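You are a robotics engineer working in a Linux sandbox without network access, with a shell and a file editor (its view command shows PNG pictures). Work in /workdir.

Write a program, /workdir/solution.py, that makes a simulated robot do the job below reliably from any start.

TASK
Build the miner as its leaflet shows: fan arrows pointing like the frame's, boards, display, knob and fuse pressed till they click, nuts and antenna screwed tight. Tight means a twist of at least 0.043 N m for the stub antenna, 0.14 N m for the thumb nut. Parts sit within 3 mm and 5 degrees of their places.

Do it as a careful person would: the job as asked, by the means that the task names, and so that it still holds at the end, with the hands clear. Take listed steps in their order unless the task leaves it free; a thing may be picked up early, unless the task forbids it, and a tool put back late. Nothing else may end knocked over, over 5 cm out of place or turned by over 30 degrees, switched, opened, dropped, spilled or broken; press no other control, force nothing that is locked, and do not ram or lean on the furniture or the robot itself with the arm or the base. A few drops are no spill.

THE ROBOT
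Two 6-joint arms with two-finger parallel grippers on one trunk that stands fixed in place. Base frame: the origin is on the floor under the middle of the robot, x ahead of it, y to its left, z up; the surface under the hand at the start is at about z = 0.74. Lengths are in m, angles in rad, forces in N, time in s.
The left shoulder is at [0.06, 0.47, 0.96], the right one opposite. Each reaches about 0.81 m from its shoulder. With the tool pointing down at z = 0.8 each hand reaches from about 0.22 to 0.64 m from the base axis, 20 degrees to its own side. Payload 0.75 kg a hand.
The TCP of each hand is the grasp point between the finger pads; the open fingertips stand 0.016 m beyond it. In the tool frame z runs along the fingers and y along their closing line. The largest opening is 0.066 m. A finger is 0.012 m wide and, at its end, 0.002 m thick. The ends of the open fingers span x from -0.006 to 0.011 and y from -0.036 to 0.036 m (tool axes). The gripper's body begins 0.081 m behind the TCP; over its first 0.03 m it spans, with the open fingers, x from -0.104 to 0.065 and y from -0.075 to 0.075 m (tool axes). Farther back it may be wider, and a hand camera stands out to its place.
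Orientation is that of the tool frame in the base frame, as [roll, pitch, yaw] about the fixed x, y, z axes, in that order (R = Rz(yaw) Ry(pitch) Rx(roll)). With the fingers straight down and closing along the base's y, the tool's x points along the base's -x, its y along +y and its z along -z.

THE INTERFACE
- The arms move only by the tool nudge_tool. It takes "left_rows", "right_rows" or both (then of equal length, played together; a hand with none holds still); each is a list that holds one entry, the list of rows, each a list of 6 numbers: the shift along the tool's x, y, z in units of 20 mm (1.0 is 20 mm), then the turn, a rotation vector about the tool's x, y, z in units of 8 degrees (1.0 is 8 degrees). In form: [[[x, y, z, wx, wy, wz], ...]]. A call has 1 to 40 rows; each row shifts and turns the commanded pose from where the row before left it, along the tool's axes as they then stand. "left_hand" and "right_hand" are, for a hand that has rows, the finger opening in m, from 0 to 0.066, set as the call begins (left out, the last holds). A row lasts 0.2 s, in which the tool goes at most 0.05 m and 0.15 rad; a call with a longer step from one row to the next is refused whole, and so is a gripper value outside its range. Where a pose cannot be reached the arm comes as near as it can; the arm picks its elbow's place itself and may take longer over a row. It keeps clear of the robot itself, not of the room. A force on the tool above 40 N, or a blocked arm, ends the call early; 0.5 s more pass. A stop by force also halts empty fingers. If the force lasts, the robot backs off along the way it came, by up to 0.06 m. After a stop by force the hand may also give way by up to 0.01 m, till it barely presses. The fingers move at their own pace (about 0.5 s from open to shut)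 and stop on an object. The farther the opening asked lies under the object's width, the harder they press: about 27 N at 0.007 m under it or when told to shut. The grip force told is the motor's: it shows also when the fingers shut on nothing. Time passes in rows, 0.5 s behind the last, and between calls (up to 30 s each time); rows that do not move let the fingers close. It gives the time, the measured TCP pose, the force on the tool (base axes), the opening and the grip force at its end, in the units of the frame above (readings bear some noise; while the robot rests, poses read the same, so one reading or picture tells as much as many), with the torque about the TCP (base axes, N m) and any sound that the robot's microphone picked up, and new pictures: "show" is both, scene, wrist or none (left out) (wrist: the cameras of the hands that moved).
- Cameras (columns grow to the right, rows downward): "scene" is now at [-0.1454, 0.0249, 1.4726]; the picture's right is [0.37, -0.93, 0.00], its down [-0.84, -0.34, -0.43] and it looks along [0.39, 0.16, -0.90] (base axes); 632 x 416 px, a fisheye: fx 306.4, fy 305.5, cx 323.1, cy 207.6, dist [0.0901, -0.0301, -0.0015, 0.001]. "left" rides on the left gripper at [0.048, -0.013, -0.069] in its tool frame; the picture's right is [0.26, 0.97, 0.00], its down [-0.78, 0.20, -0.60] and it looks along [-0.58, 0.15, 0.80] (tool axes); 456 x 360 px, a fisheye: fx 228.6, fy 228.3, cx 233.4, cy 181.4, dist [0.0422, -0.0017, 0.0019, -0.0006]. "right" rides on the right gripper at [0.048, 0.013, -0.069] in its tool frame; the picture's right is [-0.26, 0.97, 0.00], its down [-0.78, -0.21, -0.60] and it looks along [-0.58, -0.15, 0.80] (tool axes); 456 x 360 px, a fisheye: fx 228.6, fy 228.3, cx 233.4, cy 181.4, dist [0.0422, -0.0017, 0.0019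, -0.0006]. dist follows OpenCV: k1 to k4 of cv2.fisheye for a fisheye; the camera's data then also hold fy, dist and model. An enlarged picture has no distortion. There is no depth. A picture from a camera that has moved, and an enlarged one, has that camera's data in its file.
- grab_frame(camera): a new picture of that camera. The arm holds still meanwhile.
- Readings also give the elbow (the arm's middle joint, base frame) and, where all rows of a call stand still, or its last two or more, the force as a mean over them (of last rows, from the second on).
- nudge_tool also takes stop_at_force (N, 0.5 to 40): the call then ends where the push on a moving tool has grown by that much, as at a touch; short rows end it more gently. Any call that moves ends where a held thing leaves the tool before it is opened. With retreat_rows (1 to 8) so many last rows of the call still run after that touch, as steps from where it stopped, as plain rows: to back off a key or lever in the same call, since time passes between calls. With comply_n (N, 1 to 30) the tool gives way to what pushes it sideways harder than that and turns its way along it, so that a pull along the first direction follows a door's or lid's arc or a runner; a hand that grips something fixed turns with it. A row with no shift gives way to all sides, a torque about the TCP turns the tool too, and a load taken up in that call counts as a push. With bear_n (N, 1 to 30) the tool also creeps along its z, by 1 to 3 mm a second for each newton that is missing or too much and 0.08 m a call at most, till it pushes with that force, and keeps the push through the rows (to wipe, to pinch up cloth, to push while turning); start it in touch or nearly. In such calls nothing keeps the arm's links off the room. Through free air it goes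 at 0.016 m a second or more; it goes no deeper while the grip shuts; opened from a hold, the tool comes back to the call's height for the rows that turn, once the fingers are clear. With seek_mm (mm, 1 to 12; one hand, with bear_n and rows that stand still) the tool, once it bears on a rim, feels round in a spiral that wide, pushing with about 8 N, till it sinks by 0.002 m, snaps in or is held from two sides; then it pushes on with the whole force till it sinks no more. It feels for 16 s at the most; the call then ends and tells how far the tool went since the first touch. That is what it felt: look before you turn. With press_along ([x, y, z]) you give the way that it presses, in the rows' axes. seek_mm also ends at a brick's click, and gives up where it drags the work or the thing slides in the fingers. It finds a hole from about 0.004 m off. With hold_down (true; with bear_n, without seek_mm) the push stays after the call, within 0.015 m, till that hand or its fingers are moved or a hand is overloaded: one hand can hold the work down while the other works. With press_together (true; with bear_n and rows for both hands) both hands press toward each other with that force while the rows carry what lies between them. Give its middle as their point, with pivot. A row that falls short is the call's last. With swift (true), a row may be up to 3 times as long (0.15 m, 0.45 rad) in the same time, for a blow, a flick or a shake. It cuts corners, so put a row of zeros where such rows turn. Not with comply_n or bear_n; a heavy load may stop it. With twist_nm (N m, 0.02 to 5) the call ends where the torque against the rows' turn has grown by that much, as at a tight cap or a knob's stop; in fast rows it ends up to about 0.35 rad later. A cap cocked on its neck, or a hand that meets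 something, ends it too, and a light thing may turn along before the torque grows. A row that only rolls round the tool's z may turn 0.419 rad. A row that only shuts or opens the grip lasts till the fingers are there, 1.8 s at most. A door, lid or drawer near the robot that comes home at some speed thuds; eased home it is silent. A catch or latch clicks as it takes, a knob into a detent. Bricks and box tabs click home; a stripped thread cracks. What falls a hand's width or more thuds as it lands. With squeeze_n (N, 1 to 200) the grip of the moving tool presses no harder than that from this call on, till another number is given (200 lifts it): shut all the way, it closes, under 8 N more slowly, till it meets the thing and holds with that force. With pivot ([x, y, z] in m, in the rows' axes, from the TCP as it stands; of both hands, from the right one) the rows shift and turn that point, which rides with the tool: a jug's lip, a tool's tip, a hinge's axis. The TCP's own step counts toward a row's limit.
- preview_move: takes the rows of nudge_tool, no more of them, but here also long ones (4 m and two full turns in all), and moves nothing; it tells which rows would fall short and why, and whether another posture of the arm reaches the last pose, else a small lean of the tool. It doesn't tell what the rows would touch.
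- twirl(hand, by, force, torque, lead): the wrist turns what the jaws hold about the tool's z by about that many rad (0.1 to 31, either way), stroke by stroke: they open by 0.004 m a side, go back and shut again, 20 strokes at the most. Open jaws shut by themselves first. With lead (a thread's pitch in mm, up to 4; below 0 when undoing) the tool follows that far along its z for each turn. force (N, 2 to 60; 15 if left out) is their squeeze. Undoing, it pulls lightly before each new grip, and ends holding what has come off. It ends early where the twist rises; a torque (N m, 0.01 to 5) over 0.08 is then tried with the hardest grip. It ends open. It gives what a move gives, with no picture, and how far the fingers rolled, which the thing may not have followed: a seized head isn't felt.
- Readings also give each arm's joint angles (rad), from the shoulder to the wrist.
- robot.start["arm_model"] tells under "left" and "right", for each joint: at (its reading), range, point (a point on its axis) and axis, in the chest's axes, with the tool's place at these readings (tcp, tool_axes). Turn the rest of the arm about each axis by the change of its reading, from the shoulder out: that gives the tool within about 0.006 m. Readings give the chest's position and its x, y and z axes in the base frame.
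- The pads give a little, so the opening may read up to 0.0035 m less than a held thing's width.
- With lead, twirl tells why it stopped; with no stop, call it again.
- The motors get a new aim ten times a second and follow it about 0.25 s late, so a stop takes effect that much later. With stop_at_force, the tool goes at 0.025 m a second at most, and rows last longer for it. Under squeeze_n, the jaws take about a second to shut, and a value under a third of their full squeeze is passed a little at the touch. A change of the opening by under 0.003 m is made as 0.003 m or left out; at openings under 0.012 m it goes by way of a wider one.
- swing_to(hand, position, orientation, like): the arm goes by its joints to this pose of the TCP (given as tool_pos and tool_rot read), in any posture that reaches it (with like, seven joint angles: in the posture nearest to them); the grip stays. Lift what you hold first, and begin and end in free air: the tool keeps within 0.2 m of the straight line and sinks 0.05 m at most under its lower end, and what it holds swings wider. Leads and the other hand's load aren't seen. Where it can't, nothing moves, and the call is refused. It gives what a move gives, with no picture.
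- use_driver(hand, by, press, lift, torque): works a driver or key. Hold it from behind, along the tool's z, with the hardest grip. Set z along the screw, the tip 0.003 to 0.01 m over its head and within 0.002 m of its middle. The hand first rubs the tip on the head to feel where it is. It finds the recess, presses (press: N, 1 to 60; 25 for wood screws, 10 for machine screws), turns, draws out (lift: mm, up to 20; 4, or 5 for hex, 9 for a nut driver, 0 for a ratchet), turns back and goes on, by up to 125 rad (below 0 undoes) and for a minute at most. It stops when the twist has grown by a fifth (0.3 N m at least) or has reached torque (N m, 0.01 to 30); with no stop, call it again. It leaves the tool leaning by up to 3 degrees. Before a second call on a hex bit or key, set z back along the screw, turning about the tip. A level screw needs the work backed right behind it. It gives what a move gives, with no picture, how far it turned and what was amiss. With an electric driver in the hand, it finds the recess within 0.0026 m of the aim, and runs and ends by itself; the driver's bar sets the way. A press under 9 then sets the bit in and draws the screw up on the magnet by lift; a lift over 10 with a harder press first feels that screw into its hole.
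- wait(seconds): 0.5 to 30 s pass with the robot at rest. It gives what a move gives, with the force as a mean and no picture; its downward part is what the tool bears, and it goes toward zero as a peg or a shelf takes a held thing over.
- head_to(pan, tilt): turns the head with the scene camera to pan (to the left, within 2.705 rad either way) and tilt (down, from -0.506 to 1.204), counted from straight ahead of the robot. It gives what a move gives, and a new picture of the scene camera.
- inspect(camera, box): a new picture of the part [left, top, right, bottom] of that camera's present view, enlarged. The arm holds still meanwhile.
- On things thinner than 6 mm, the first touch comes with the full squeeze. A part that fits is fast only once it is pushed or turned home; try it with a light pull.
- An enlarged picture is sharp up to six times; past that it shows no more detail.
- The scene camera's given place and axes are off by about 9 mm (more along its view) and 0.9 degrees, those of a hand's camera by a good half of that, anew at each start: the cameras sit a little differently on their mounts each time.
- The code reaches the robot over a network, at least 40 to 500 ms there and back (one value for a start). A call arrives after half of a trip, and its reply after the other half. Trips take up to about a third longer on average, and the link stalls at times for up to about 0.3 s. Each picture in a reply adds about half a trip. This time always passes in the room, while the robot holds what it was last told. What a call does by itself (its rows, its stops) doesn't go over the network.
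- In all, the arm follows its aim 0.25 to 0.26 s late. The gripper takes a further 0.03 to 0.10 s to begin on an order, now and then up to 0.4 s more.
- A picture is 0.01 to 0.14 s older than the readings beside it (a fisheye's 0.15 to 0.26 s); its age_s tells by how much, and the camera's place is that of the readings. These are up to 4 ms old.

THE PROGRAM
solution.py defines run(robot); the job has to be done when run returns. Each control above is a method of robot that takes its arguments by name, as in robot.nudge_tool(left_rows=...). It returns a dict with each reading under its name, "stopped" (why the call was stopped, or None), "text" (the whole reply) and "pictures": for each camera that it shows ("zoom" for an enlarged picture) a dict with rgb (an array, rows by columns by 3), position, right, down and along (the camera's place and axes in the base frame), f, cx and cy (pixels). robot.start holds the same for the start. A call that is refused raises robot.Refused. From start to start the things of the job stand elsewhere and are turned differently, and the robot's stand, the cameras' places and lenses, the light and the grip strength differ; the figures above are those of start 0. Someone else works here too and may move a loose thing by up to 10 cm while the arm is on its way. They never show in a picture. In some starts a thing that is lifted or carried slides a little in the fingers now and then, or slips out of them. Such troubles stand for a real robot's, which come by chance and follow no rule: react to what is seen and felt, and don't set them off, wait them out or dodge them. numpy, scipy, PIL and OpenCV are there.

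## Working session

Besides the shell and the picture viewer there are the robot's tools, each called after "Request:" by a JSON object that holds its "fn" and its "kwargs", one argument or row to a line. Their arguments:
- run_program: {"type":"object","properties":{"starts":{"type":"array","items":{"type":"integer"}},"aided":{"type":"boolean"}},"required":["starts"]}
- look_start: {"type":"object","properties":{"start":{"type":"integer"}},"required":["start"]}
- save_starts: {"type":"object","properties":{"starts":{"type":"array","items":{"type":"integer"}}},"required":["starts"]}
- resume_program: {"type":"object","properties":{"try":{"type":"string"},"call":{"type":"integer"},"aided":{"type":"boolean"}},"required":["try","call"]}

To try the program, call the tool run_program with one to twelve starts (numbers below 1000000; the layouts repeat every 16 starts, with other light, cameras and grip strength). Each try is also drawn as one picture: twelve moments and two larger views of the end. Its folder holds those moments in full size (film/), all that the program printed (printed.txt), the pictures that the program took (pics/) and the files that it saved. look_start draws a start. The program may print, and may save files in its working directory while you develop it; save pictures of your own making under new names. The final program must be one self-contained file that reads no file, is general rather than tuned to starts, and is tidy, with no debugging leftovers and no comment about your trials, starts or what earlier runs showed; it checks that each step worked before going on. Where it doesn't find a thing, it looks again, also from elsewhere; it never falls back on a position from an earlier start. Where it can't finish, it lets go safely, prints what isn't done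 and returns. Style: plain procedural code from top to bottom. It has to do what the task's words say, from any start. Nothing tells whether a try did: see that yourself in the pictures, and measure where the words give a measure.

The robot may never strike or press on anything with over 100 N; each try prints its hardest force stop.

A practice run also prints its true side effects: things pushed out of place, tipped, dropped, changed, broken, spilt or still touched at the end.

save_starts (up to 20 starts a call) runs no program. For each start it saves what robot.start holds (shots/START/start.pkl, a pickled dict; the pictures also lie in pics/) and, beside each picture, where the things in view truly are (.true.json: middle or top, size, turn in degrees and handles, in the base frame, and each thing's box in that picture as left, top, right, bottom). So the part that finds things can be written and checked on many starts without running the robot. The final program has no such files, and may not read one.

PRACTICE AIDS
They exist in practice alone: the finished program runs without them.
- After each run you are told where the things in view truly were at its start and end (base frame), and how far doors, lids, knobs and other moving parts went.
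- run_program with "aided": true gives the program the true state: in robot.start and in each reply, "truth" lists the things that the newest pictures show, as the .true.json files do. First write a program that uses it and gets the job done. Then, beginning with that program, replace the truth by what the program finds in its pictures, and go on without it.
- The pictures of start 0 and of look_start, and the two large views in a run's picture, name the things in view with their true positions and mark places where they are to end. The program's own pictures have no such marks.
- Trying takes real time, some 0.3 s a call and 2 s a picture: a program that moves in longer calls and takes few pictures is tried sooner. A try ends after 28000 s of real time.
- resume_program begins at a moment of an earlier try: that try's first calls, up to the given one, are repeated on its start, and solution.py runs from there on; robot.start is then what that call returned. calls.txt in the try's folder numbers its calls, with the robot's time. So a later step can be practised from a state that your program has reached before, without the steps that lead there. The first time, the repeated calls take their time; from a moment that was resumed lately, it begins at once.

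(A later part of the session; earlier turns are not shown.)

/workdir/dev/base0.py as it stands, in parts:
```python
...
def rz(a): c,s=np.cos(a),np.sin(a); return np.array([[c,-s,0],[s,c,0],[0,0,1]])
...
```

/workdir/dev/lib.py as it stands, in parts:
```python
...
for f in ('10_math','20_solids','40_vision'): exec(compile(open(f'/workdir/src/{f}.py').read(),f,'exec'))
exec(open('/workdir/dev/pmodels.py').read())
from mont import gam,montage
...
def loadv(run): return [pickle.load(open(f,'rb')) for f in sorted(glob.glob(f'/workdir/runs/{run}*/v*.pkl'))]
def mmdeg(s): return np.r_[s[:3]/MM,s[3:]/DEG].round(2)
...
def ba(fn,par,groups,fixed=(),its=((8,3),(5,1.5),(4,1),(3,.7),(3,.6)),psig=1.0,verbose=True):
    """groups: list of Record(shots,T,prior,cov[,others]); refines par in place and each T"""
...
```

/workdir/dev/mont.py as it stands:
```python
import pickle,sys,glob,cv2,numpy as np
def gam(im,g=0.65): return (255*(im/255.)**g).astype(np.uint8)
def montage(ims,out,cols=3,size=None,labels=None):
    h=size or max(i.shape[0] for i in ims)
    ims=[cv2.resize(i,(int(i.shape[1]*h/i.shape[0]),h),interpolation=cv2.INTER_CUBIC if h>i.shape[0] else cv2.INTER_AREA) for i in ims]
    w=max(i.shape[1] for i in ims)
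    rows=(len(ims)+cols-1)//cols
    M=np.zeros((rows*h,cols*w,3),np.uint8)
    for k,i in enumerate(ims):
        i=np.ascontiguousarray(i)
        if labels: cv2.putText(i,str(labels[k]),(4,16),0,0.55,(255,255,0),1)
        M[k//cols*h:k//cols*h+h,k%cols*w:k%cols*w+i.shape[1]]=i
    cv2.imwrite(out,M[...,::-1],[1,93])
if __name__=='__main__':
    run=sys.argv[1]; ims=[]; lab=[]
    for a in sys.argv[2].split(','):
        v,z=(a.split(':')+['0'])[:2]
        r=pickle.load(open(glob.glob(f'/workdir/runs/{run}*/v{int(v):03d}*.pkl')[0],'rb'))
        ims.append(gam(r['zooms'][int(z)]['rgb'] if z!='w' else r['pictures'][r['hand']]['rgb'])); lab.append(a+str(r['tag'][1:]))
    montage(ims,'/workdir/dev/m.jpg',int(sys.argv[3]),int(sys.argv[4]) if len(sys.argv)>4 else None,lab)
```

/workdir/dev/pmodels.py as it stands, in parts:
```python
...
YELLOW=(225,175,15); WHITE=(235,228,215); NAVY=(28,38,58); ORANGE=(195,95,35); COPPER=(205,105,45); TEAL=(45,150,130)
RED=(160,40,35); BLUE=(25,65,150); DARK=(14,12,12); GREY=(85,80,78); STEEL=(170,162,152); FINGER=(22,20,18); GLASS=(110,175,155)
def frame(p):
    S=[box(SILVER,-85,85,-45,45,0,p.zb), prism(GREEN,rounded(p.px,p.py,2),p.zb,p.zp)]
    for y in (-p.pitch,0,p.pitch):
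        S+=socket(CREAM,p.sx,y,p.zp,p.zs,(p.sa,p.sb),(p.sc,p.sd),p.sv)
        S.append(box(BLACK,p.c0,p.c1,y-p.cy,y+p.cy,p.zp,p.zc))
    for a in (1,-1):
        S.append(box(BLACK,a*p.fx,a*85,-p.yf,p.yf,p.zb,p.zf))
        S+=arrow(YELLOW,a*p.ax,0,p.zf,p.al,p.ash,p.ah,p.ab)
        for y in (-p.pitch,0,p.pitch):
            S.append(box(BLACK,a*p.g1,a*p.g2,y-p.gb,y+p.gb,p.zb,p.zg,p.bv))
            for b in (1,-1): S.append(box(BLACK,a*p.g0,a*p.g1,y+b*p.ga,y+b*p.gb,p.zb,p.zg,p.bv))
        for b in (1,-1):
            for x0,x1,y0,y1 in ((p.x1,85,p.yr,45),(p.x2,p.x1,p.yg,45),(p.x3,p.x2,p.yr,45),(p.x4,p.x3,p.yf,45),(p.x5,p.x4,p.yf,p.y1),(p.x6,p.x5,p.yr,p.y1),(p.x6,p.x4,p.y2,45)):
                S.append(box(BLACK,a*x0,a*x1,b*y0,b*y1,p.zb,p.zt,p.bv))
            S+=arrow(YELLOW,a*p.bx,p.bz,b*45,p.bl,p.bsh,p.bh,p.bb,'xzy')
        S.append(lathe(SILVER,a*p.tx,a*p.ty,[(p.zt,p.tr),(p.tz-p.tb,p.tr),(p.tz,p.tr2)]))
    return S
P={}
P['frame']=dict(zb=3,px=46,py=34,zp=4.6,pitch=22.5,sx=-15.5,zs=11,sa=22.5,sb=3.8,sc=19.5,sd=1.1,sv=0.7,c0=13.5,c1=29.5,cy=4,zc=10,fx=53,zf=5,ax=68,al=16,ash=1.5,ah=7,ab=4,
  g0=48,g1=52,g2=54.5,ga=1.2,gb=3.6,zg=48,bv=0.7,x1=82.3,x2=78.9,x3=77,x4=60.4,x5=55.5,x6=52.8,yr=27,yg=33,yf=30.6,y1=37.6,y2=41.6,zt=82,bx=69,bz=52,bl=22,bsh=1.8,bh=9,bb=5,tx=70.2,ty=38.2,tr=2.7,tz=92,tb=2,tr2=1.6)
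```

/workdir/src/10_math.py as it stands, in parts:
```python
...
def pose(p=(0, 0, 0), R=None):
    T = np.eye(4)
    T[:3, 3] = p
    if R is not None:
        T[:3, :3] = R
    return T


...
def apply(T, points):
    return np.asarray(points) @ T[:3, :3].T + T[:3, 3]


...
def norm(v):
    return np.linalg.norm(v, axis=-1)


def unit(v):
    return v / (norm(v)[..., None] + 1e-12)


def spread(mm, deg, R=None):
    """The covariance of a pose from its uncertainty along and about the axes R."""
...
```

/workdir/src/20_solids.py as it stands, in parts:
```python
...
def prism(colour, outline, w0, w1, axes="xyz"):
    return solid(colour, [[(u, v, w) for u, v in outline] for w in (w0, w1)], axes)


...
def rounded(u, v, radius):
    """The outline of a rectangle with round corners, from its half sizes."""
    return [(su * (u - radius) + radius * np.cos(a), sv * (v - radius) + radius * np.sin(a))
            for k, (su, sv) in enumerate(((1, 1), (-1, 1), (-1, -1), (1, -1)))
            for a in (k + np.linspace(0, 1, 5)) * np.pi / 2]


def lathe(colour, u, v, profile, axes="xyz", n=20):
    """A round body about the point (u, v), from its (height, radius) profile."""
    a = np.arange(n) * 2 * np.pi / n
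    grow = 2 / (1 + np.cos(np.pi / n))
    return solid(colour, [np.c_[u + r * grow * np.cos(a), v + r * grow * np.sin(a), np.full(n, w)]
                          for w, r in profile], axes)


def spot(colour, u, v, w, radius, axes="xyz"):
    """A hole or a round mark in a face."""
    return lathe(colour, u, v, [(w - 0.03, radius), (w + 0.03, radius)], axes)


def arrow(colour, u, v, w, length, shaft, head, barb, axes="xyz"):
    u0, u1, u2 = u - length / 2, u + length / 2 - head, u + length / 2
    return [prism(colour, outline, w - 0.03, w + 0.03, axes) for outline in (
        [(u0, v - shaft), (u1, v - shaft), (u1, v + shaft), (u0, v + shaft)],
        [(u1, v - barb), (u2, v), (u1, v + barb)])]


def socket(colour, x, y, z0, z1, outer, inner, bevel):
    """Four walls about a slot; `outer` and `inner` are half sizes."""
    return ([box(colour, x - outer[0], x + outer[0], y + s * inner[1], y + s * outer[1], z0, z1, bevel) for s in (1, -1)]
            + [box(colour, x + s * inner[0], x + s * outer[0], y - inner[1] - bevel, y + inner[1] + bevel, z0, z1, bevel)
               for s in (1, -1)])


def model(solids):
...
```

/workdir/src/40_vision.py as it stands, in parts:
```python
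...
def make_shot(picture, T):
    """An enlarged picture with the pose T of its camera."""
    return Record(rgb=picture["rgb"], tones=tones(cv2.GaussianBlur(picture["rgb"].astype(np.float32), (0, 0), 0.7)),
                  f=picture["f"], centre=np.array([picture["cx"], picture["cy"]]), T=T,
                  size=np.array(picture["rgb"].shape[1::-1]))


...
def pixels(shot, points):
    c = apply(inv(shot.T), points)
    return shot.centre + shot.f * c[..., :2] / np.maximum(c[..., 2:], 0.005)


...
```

View /workdir/dev/m.jpg

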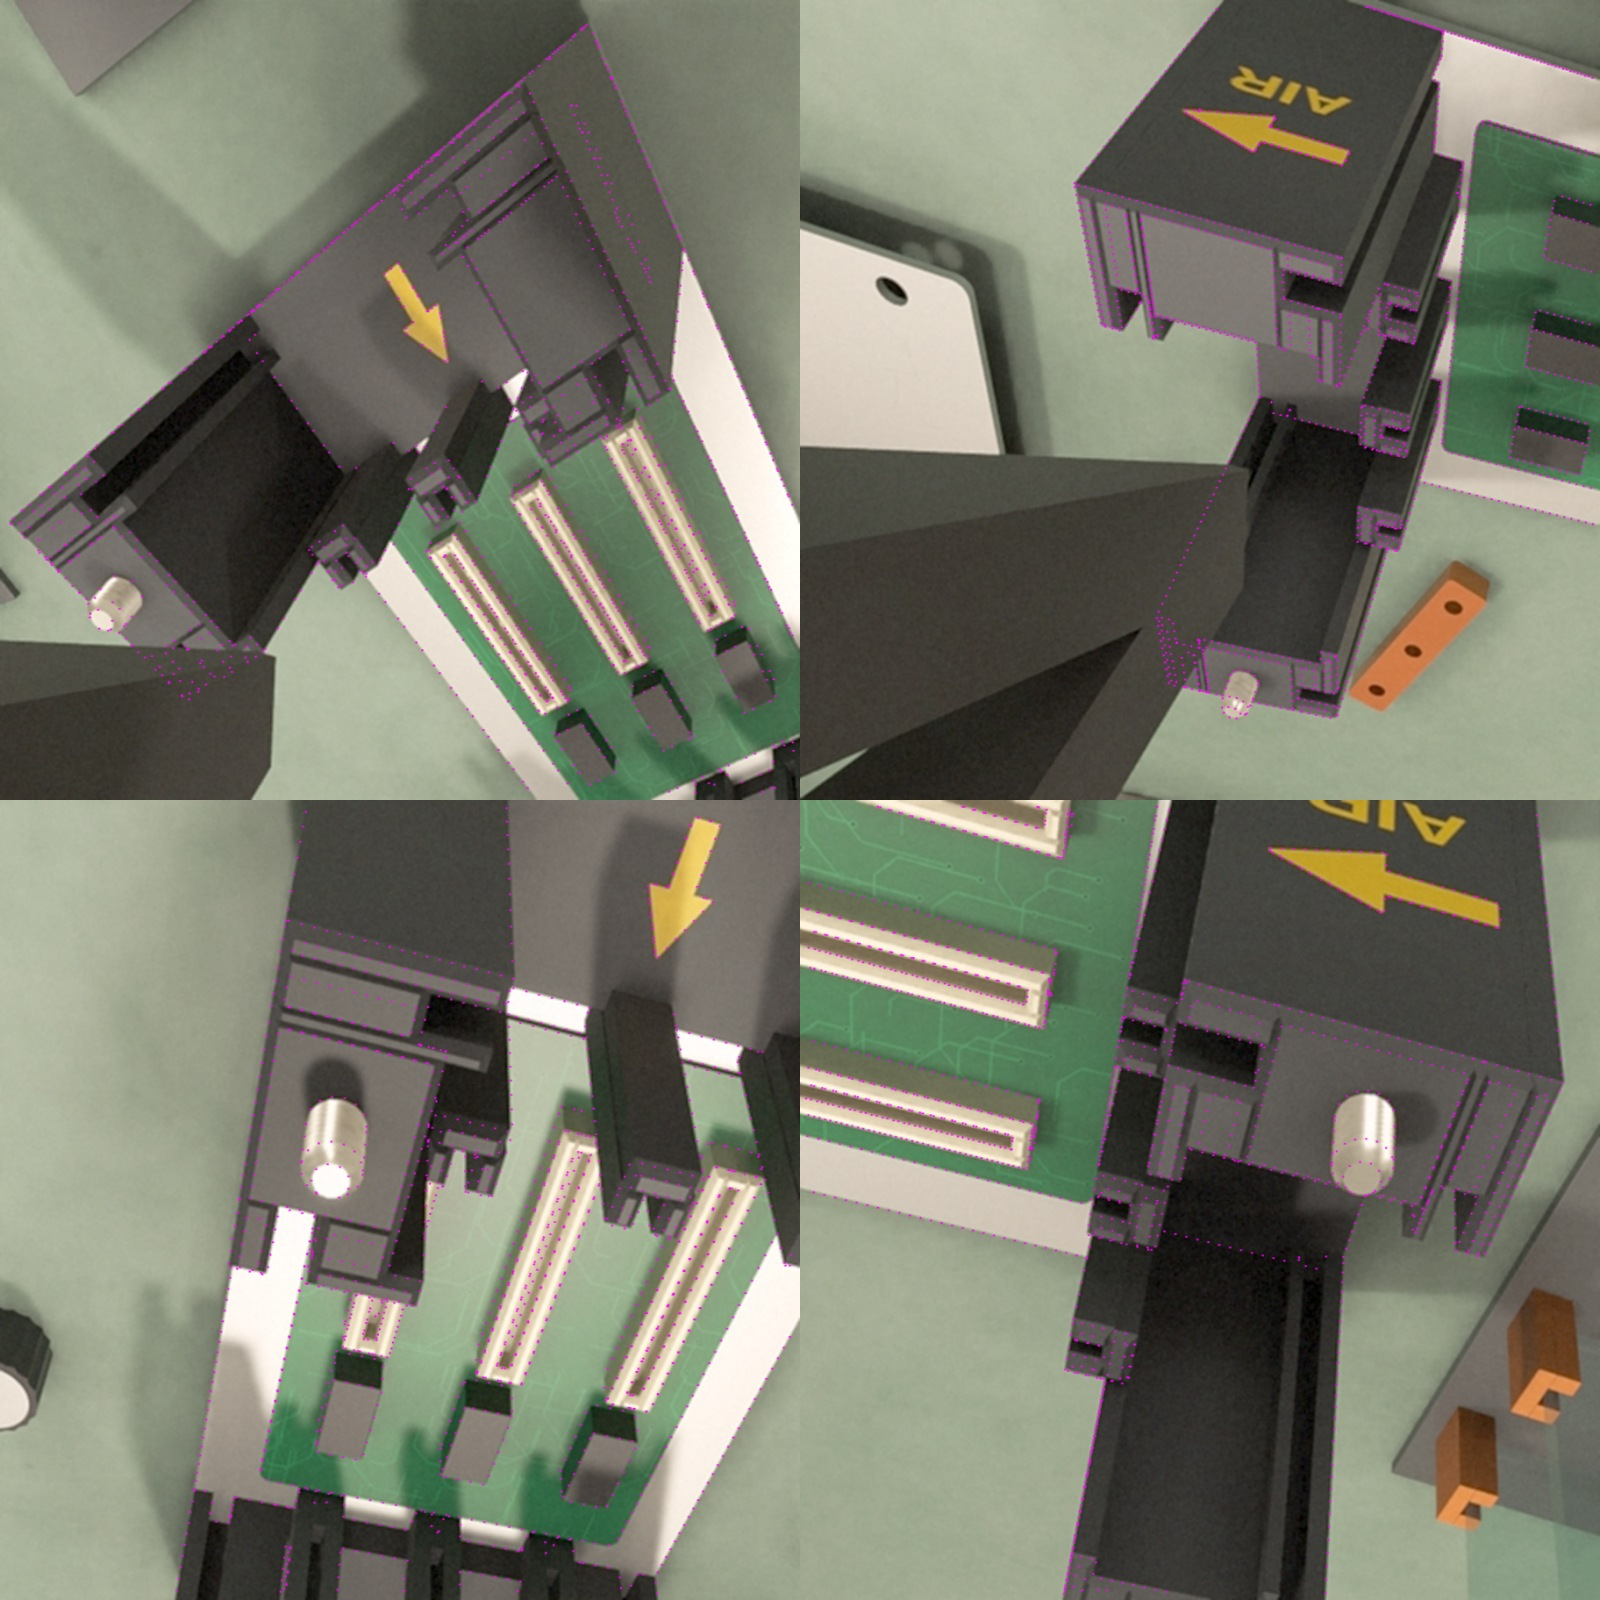

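```bash
cd /workdir; cat >> dev/lib.py <<'EOF'
def rect(shot,To,plane,val,ur,vr,res,grid=5,g=0.65):
    u=np.arange(ur[0],ur[1],res); v=np.arange(vr[1],vr[0],-res); U,V=np.meshgrid(u,v); W=np.full(U.shape,val)
    Pt={'z':(U,V,W),'y':(U,W,V),'x':(W,U,V)}[plane]; Pt=np.stack(Pt,-1).reshape(-1,3)/1000
    uv=pixels(shot,apply(To,Pt)).reshape(*U.shape,2).astype(np.float32)
    im=gam(cv2.remap(shot.rgb,uv[...,0],uv[...,1],cv2.INTER_CUBIC),g); ov=im.copy()
    for a in np.arange(np.ceil(ur[0]/grid)*grid,ur[1],grid):
        c=int(round((a-ur[0])/res)); cv2.line(ov,(c,0),(c,9999),(0,255,255),1); cv2.putText(im,f'{a:g}',(c+1,im.shape[0]-4),0,0.4,(255,0,0),1)
    for a in np.arange(np.ceil(vr[0]/grid)*grid,vr[1],grid):
        c=int(round((vr[1]-a)/res)); cv2.line(ov,(0,c),(9999,c),(0,255,255),1); cv2.putText(im,f'{a:g}',(1,c-2),0,0.4,(255,0,0),1)
    return cv2.addWeighted(im,0.78,ov,0.22,0)
def prof(shot,To,a,b,thr=0.012):
    """edges along the segment a->b (mm, object frame), averaged sideways"""
    a=np.array(a,float);b=np.array(b,float); L=norm(b-a); t=np.arange(0,L,0.02); d=(b-a)/L
    uv=pixels(shot,apply(To,(a+t[:,None]*d)*MM)); n=unit(uv[-1]-uv[0])[::-1]*(1,-1)
    p=np.mean([cv2.remap(shot.tones,(uv+k*n).astype(np.float32)[None],None,cv2.INTER_CUBIC)[0] for k in range(-3,4)],0)
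    px=norm(uv[-1]-uv[0])/len(t); from scipy.ndimage import gaussian_filter1d as gf
    g=gf(p,0.3/px,axis=0,order=1)/px; s=norm(g); k=np.argmax(abs(d))
    return ' '.join(f'{(a+t[i]*d)[k]:.2f}({g[i,0]*100:+.0f})' for i in range(1,len(t)-1) if s[i]>s[i-1] and s[i]>=s[i+1] and s[i]>thr)
EOF
python3 - <<'EOF'
exec(open('/workdir/dev/lib.py').read())
V=loadv('008'); T0,T,X=pickle.load(open('/workdir/dev/sfm008.pkl','rb')); par,Ts=pickle.load(open('/workdir/dev/par_frame.pkl','rb'))
S={k:make_shot(V[k]['zooms'][0],T[k]) for k in range(11,19)}
for k in (12,14,17):
    print(k,'top x',prof(S[k],Ts[k],(-87,-35.5,78.05),(-51,-35.5,78.05)))
    print(k,'top x2',prof(S[k],Ts[k],(-87,-29,78.05),(-75,-29,78.05)))
    print(k,'top y',prof(S[k],Ts[k],(-58,-47,78.05),(-58,-28,78.05)))
    print(k,'guide y',prof(S[k],Ts[k],(-50,-6,47.9),(-50,6,47.9)))
    print(k,'guide x',prof(S[k],Ts[k],(-58,2.7,47.9),(-45,2.7,47.9)))
    print(k,'sock y',prof(S[k],Ts[k],(-28,-28,8),(-28,-16,8)))
    print(k,'sock x',prof(S[k],Ts[k],(-39,-22,8),(-30,-22,8)))
for k in range(0,19,2): print(k,V[k]['tag'],mmdeg(gap(Ts[10],Ts[k])))
ims=[rect(S[k],Ts[k],'z',47.9,(-59,-44),(-7,7),0.03,1) for k in (12,14,17)]+[rect(S[k],Ts[k],'z',8,(-39,-24),(-29,-15),0.03,1) for k in (12,14,11)]
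montage(ims,'/workdir/dev/m.jpg',3)
EOF
```

```text
12 top x -84.92(-16) -84.24(+9) -83.16(-12) -82.44(+14) -78.94(-14) -78.42(+14) -77.74(-16) -77.26(+12) -75.28(-1) -74.70(-1) -72.90(+16) -72.40(-2) -71.86(+17) -68.80(-14) -68.22(+2) -67.54(-9) -61.24(-11) -60.44(+14) -59.08(+2) -57.08(+1) -56.74(-2) -56.60(-1) -53.72(+1) -53.12(+19)
12 top x2 -84.90(-17) -84.22(+7) -83.14(-8) -82.56(-1) -82.10(-4) -81.52(-3) -80.46(-1) -79.02(+10) -78.38(+8) -77.74(-8) -77.28(+2)
12 top y -43.00(-19) -42.24(+11) -40.40(-13) -39.44(-3) -38.44(+2) -37.92(+35) -35.60(-33) -34.80(+12) -29.52(-12) -28.68(-7)
12 guide y -3.60(+4) -2.26(+13) -1.16(-14) -0.34(-12) 0.08(+1) 0.58(-1) 1.84(+10) 3.30(+14) 4.40(-12) 5.06(+19)
12 guide x -56.54(-6) -56.14(-3) -54.84(+12) -53.12(-12) -52.56(-5) -52.06(+2) -48.40(+1) -47.72(+15)
12 sock y -26.82(-3) -26.74(-3) -25.66(+14) -24.66(+7) -23.78(-9) -22.96(+1) -21.40(-8) -20.88(+12) -19.84(+9) -18.94(-10) -18.16(-5) -16.48(+1)
12 sock x -36.78(-19) -36.08(+18) -34.96(+21) -34.12(-5) -33.38(-6)
14 top x -84.82(-22) -84.18(+7) -83.10(-15) -82.38(+12) -78.88(-16) -78.42(+14) -77.74(-18) -77.24(+12) -72.48(+3) -71.76(+3) -71.32(+1) -71.14(+1) -70.64(-2) -69.30(-2) -69.12(-2) -68.84(-3) -68.68(-3) -61.32(-14) -60.62(+15) -55.92(-12) -55.20(+13) -53.94(-9) -53.20(+31) -51.60(-21)
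14 top x2 -84.82(-17) -84.20(+7) -83.12(-12) -82.02(-4) -80.34(+6) -80.20(+6) -79.56(+6) -78.88(-16) -78.40(+10) -77.74(-13) -76.90(-1) -75.36(+5) -75.26(+5)
14 top y -45.52(-2) -44.92(-7) -44.04(+5) -42.24(-9) -41.50(+39) -40.54(-4) -39.94(-32) -37.68(+6) -36.68(+10) -31.42(-10) -30.64(-3)
14 guide y -4.78(+5) -3.30(+11) -2.18(-12) -1.42(-13) 0.72(+10) 2.28(+11) 3.40(-10) 3.98(+15) 4.64(-5) 4.88(-4) 5.14(-4) 5.38(-5) 5.60(-5) 5.80(-5)
14 guide x -56.10(-4) -54.86(+7) -53.16(-7) -52.62(-3) -52.02(+10) -48.64(-5) -47.68(+4)
14 sock y -26.90(-7) -26.18(+13) -25.94(+14) -24.68(+7) -23.80(-12) -23.12(-1) -22.84(-2) -21.68(-5) -21.00(+8) -19.88(+11) -18.98(-12) -18.18(-10) -16.72(+1)
14 sock x -38.80(-4) -37.60(-2) -36.08(+10) -35.04(+22) -34.30(-2) -33.38(-12)
17 top x -84.88(-8) -84.22(+7) -83.14(-9) -82.40(+12) -78.90(-12) -78.40(+13) -77.74(-14) -77.24(+14) -71.20(+3) -70.72(+1) -70.18(+2) -69.76(-2) -69.68(-2) -68.88(-3) -68.74(-2) -61.32(-12) -61.00(-5) -60.64(+18) -55.92(-14) -55.20(+15) -53.92(-9) -53.20(+32)
17 top x2 -84.88(-14) -84.20(+6) -83.14(-8) -82.04(-5) -81.42(-4) -81.08(-2) -79.02(+10) -78.40(+9) -77.76(-9) -76.90(-3)
17 top y -44.82(-20) -44.12(+11) -42.30(-15) -41.26(-6) -40.76(-1) -40.38(+1) -37.56(+8) -36.72(+11) -31.46(-9) -30.20(-6)
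17 guide y -4.68(+2) -3.34(+13) -2.22(-14) -1.36(-9) -0.40(+1) 0.88(+7) 2.26(+13) 3.36(-12) 4.06(+20)
17 guide x -56.30(-6) -54.90(+9) -53.22(-8) -52.64(-4) -52.00(+12) -48.56(-8) -47.70(+17)
17 sock y -27.54(-7) -26.78(-8) -26.32(-5) -25.84(+2) -25.32(-7) -24.58(-7) -23.88(-8)
17 sock x -37.54(-2) -36.82(-18) -36.10(+17) -34.98(+20) -34.12(-4) -33.40(-4)
0 ('frame', 0, 15) [ 0.24 -0.28 -0.31 -0.03 -0.02 -0.11]
2 ('frame', 45, 15) [ 0.46 -0.16 -0.29  0.05 -0.06 -0.05]
4 ('frame', 90, 15) [ 0.68 -0.1  -0.51 -0.01 -0.12 -0.03]
6 ('frame', 180, 15) [ 0.43  0.28 -0.1   0.07 -0.04  0.02]
8 ('frame', 225, 15) [-0.    0.26 -0.21  0.11 -0.01  0.03]
10 ('frame', 270, 15) [0. 0. 0. 0. 0. 0.]
12 ('tower', 0, 15) [ 0.81 -1.14  1.07  0.06 -1.5  -0.14]
14 ('tower', 90, 15) [ 1.05 -1.03  0.5   0.14 -0.12 -0.06]
16 ('tower', 180, -17) [ 1.83 -0.86  1.05  0.16 -0.03  0.18]
18 ('tower', 270, -17) [ 1.    0.1   0.88  0.01 -0.05  0.19]
```

View /workdir/dev/m.jpg

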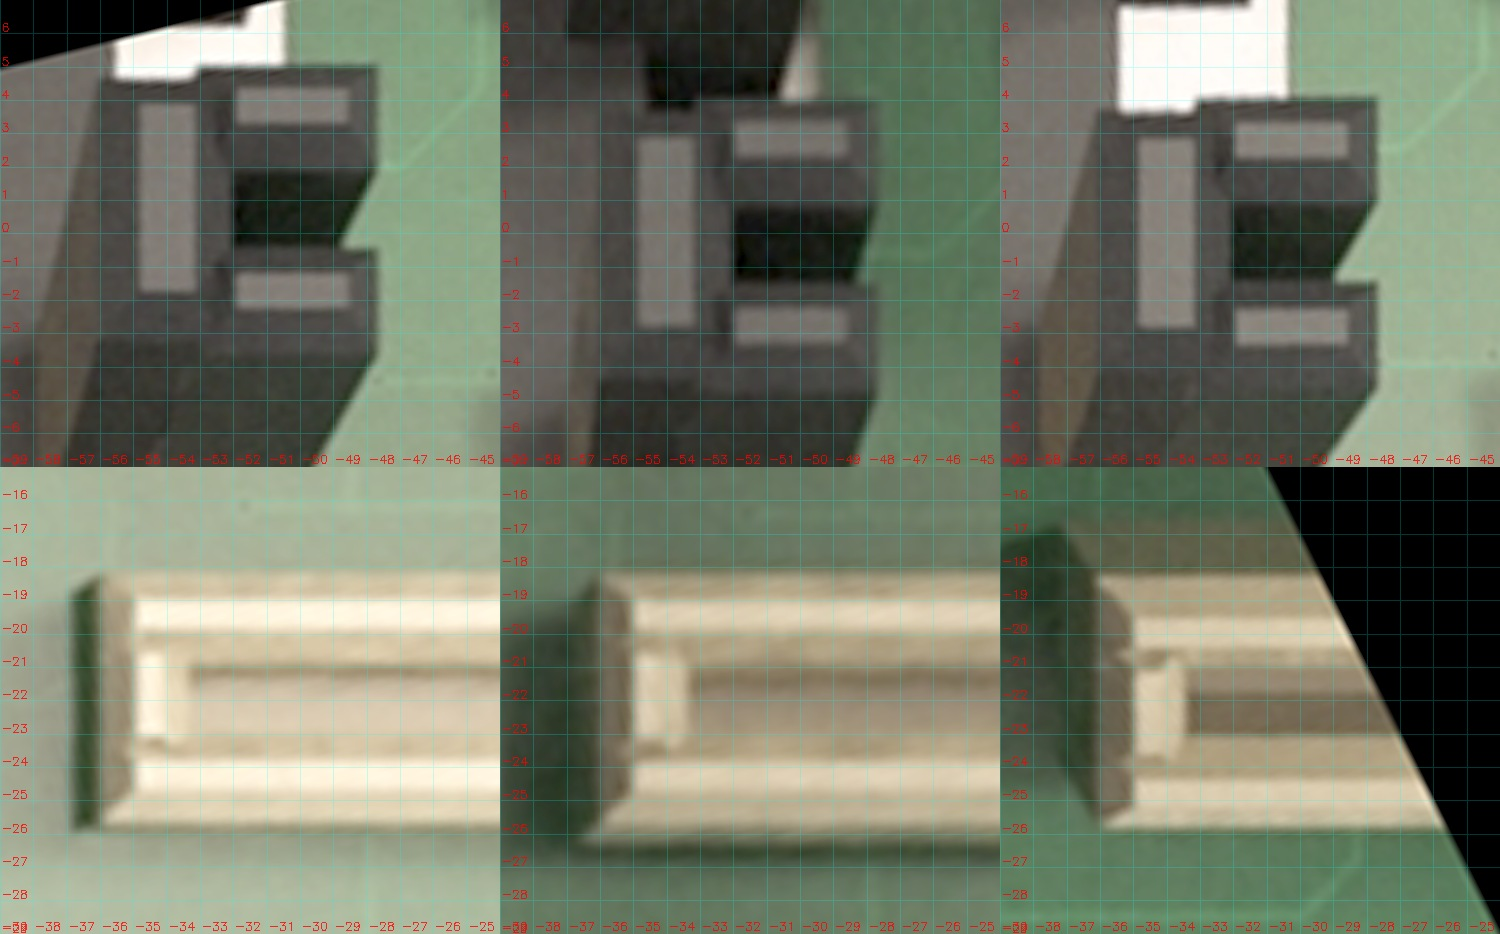

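```bash
cd /workdir; python3 - <<'EOF'
s=open('dev/pmodels.py').read()
a=s.index('def frame(p)'); s=s[:a]+'''
def frame(p):
    S=[box(SILVER,-85,85,-45,45,p.zb-3,p.zb), prism(GREEN,rounded(46,34,2),p.zb,p.zp)]
    for y in (-22,0,22):
        S+=socket(CREAM,p.sx,y,p.zp,p.zs,(p.sa,p.sb),(p.sc,p.sd),p.sv)
        S.append(box(BLACK,14,30,y-4,y+4,p.zp,p.zc))
    for a in (1,-1):
        S.append(box(BLACK,a*p.fx,a*85,-p.yf,p.yf,p.zb,p.zf))
        S+=arrow(YELLOW,a*69,0,p.zf,p.al,p.ash,p.ah,p.ab)
        for y in (-22,0,22):
            S.append(box(BLACK,a*p.g1,a*p.g2,y-p.gc,y+p.gc,p.zb,p.zg,p.gv))
            for b in (1,-1): S.append(box(BLACK,a*p.g0,a*p.g3,y+b*p.ga,y+b*p.gb,p.zb,p.zg,p.gv))
        for b in (1,-1):
            for x0,x1,y0,y1,v in ((p.x1,85,p.yr,45,p.bv),(p.xa,p.xb,p.yg,45,p.bv),(p.x3,p.x2,p.yr,45,p.bw),(p.x4,p.xa,p.yf,45,p.bv),(p.xd,p.xc,p.yf,p.y1,p.bv),(p.x6,p.x5,p.yr,p.y1,p.bv),(p.x6,p.xc,p.y2,45,p.bv)):
                S.append(box(BLACK,a*x0,a*x1,b*y0,b*y1,p.zb,p.zt,v))
            S+=arrow(YELLOW,a*69,p.bz,b*45,p.bl,p.bsh,p.bh,p.bb,'xzy')
        S.append(lathe(SILVER,a*p.tx,a*p.ty,[(p.zt,p.tr),(p.tz-p.tb,p.tr),(p.tz,p.tr2)]))
    return S
P={}
P['frame']=dict(zb=6,zp=7.5,sx=-14,zs=13.9,sa=22.1,sb=3.8,sc=19.4,sd=1.0,sv=0.9,zc=14.9,fx=53.1,zf=14,al=16.2,ash=1.6,ah=8.2,ab=4.2,
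  g0=47.6,g1=52.2,g2=55.8,g3=53,ga=1.2,gb=4.3,gc=3.9,gv=1.0,zg=53.8,bv=0.8,bw=0.6,x1=82.35,x2=79,x3=77.1,xa=78.05,xb=83.2,xc=61.4,xd=55.1,x4=60.5,x5=56,x6=53.1,yr=27.1,yg=33,yf=30.6,y1=37.55,y2=41.45,zt=84,bz=57.9,bl=22.4,bsh=2.3,bh=11.3,bb=5.8,tx=70,ty=38,tr=2.5,tz=92.4,tb=1.65,tr2=1.55)
def fan(p):
    S=[prism(WHITE,[(u,v+30) for u,v in rounded(30,30,p.r)],-p.t,p.t,'xzy')]
    S+=arrow(GREY,p.a0,0,60,p.al,p.ash,p.ah,p.ab,'yxz')
    for s in (1,-1):
        S.append(lathe(GREY,0,30,[(s*p.t-0.03,p.bore),(s*p.t+0.03,p.bore)],'xzy',36))
        S+=[spot(GREY,a*p.h,30+b*p.h,s*p.t,p.hr,'xzy') for a in (1,-1) for b in (1,-1)]
    return S
P['fan']=dict(r=3,t=10,a0=0,al=16,ash=1.6,ah=8,ab=4,bore=28,h=25,hr=1.8)
def guard(p): return [box(STEEL,-p.w,p.w,-p.t,p.t,0,p.h)]
P['guard']=dict(w=32.5,t=1,h=69)
def panel(p): return [box(GLASS,-60,60,-p.t,p.t,0,p.h,clear=True),box(TEAL,-p.w,p.w,-p.u,p.u,p.z,77)]
P['panel']=dict(t=1.4,h=76.9,w=50,u=1.6,z=72)
def board(p): return [box(NAVY,-51.5,51.5,-0.8,0.8,6,62)]+[box(GOLD,a*28-4,a*28+4,-3.5,3.5,60,66) for a in (1,-1)]
P['board']={}
def deck(p): return [prism(SILVER,rounded(85,45,3),0,2)]
P['deck']={}
def ctrl(p): return [prism(RED,rounded(32,20,2),0,1.6)]
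P['ctrl']={}
'''
open('dev/pmodels.py','w').write(s)
EOF
cat >> dev/lib.py <<'EOF'
def views_of(run):
    V=loadv(run); T0,T,X=pickle.load(open(f'/workdir/dev/sfm{run}.pkl','rb'))
    return [[make_shot(z,T[k]) for z in V[k]['zooms']] for k in range(len(V))]
def groups(m,To,S,ks,slack=12,cov=None,show=True):
    G=[]
    for k in ks:
        f=fit(m,To,spread(6,4) if cov is None else cov,S[k][:1],slack); G.append(Record(shots=S[k],T=f.T,prior=f.T,cov=spread(4,3),k=k,score=f.score))
        if show: print(k,mmdeg(gap(To,f.T)),round(f.score,2),f.count)
    return G
EOF
python3 - <<'EOF'
exec(open('/workdir/dev/lib.py').read())
S=views_of('008'); _,Ts=pickle.load(open('/workdir/dev/par_frame.pkl','rb'))
par=P['frame']; G=[Record(shots=S[k],T=Ts[k]@at(0,0,-5.9),prior=Ts[k]@at(0,0,-5.9),cov=spread(4,2)) for k in range(19)]
ba(frame,par,G,fixed=('zt',),its=((3,1),(3,.7),(3,.6),(3,.6)),psig=0.3)
pickle.dump((par,[g.T for g in G]),open('/workdir/dev/par_frame2.pkl','wb'))
W=G[4].T@inv(pose([.415,.1,.74],rz(-np.pi/2))); pickle.dump(W,open('/workdir/dev/gauge008.pkl','wb'))
mb=model(board(None)); To=W@pose([0.283,0.235,0.744],rz(-103*DEG))
GB=groups(mb,To,S,(31,33,37,38),4,spread(3,2))
S9=views_of('009')
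GD=groups(model(deck(None)),pose([.47,-.131,.752],rz(-95*DEG)),S9,(0,2,4,6,8),20)
GC=groups(model(ctrl(None)),pose([.36,-.132,.74],rz(22*DEG)),S9,(10,13,16),20)
ims=[rect(GD[0].shots[0],GD[0].T,'z',2,(-90,90),(-55,55),0.2,10),rect(GC[1].shots[0],GC[1].T,'z',1.6,(-36,36),(-22,22),0.08,4),
 rect(GB[0].shots[0],GB[0].T,'y',0.8,(-70,70),(-5,80),0.155,10),rect(GB[2].shots[0],GB[2].T,'y',-0.8,(-70,70),(-5,80),0.155,10)]
montage(ims,'/workdir/dev/m.jpg',2)
EOF
```

```text
zb=6.20, zp=7.55, sx=-13.95, zs=15.01, sa=22.13, sb=3.77, sc=19.47, sd=1.09, sv=0.73, zc=14.96, fx=53.11, zf=14.03, al=16.29, ash=1.65, ah=8.25, ab=4.23, g0=47.62, g1=52.06, g2=55.99, g3=53.09, ga=1.14, gb=4.37, gc=3.97, gv=1.09, zg=53.86, bv=0.89, bw=0.73, x1=82.25, x2=79.14, x3=77.02, xa=78.09, xb=83.31, xc=61.48, xd=55.04, x4=60.42, x5=56.10, x6=53.09, yr=27.10, yg=32.97, yf=30.52, y1=37.63, y2=41.41, bz=57.91, bl=22.39?, bsh=2.33, bh=11.31, bb=5.81, tx=70.08, ty=38.04, tr=2.53, tz=92.46, tb=1.63, tr2=1.55
31 [ 6.17 -2.85 -1.26 -0.5  -1.51 -0.41] 0.5 551
33 [ 0.98 -0.67 -0.8  -0.08  2.64 -0.91] 0.32 506
37 [ 7.5  -3.19  0.5  -0.65 -4.29  0.17] 0.62 417
38 [ 5.06 -2.64 -1.03  0.77 -4.03  0.22] 0.39 456
0 [ -4.69   6.32 -11.89   0.41  -0.21   1.28] 0.9 442
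2 [ -3.9    6.3  -11.8    0.53  -0.34   1.21] 0.96 448
4 [ -3.95   4.66 -11.51   0.62  -0.83   1.24] 0.92 447
6 [ -4.58   4.3  -11.74   0.74  -0.7    1.21] 0.98 464
8 [ -5.1    5.03 -11.15   0.73  -0.38   1.23] 0.9 459
10 [ 0.64  3.29 -9.54  1.11 -1.05  2.03] 0.95 382
13 [ 1.83  2.57 -9.78  0.32 -0.18  2.03] 0.94 395
16 [ 4.15 -0.06 -8.47  0.27 -0.72  1.96] 0.82 594
```

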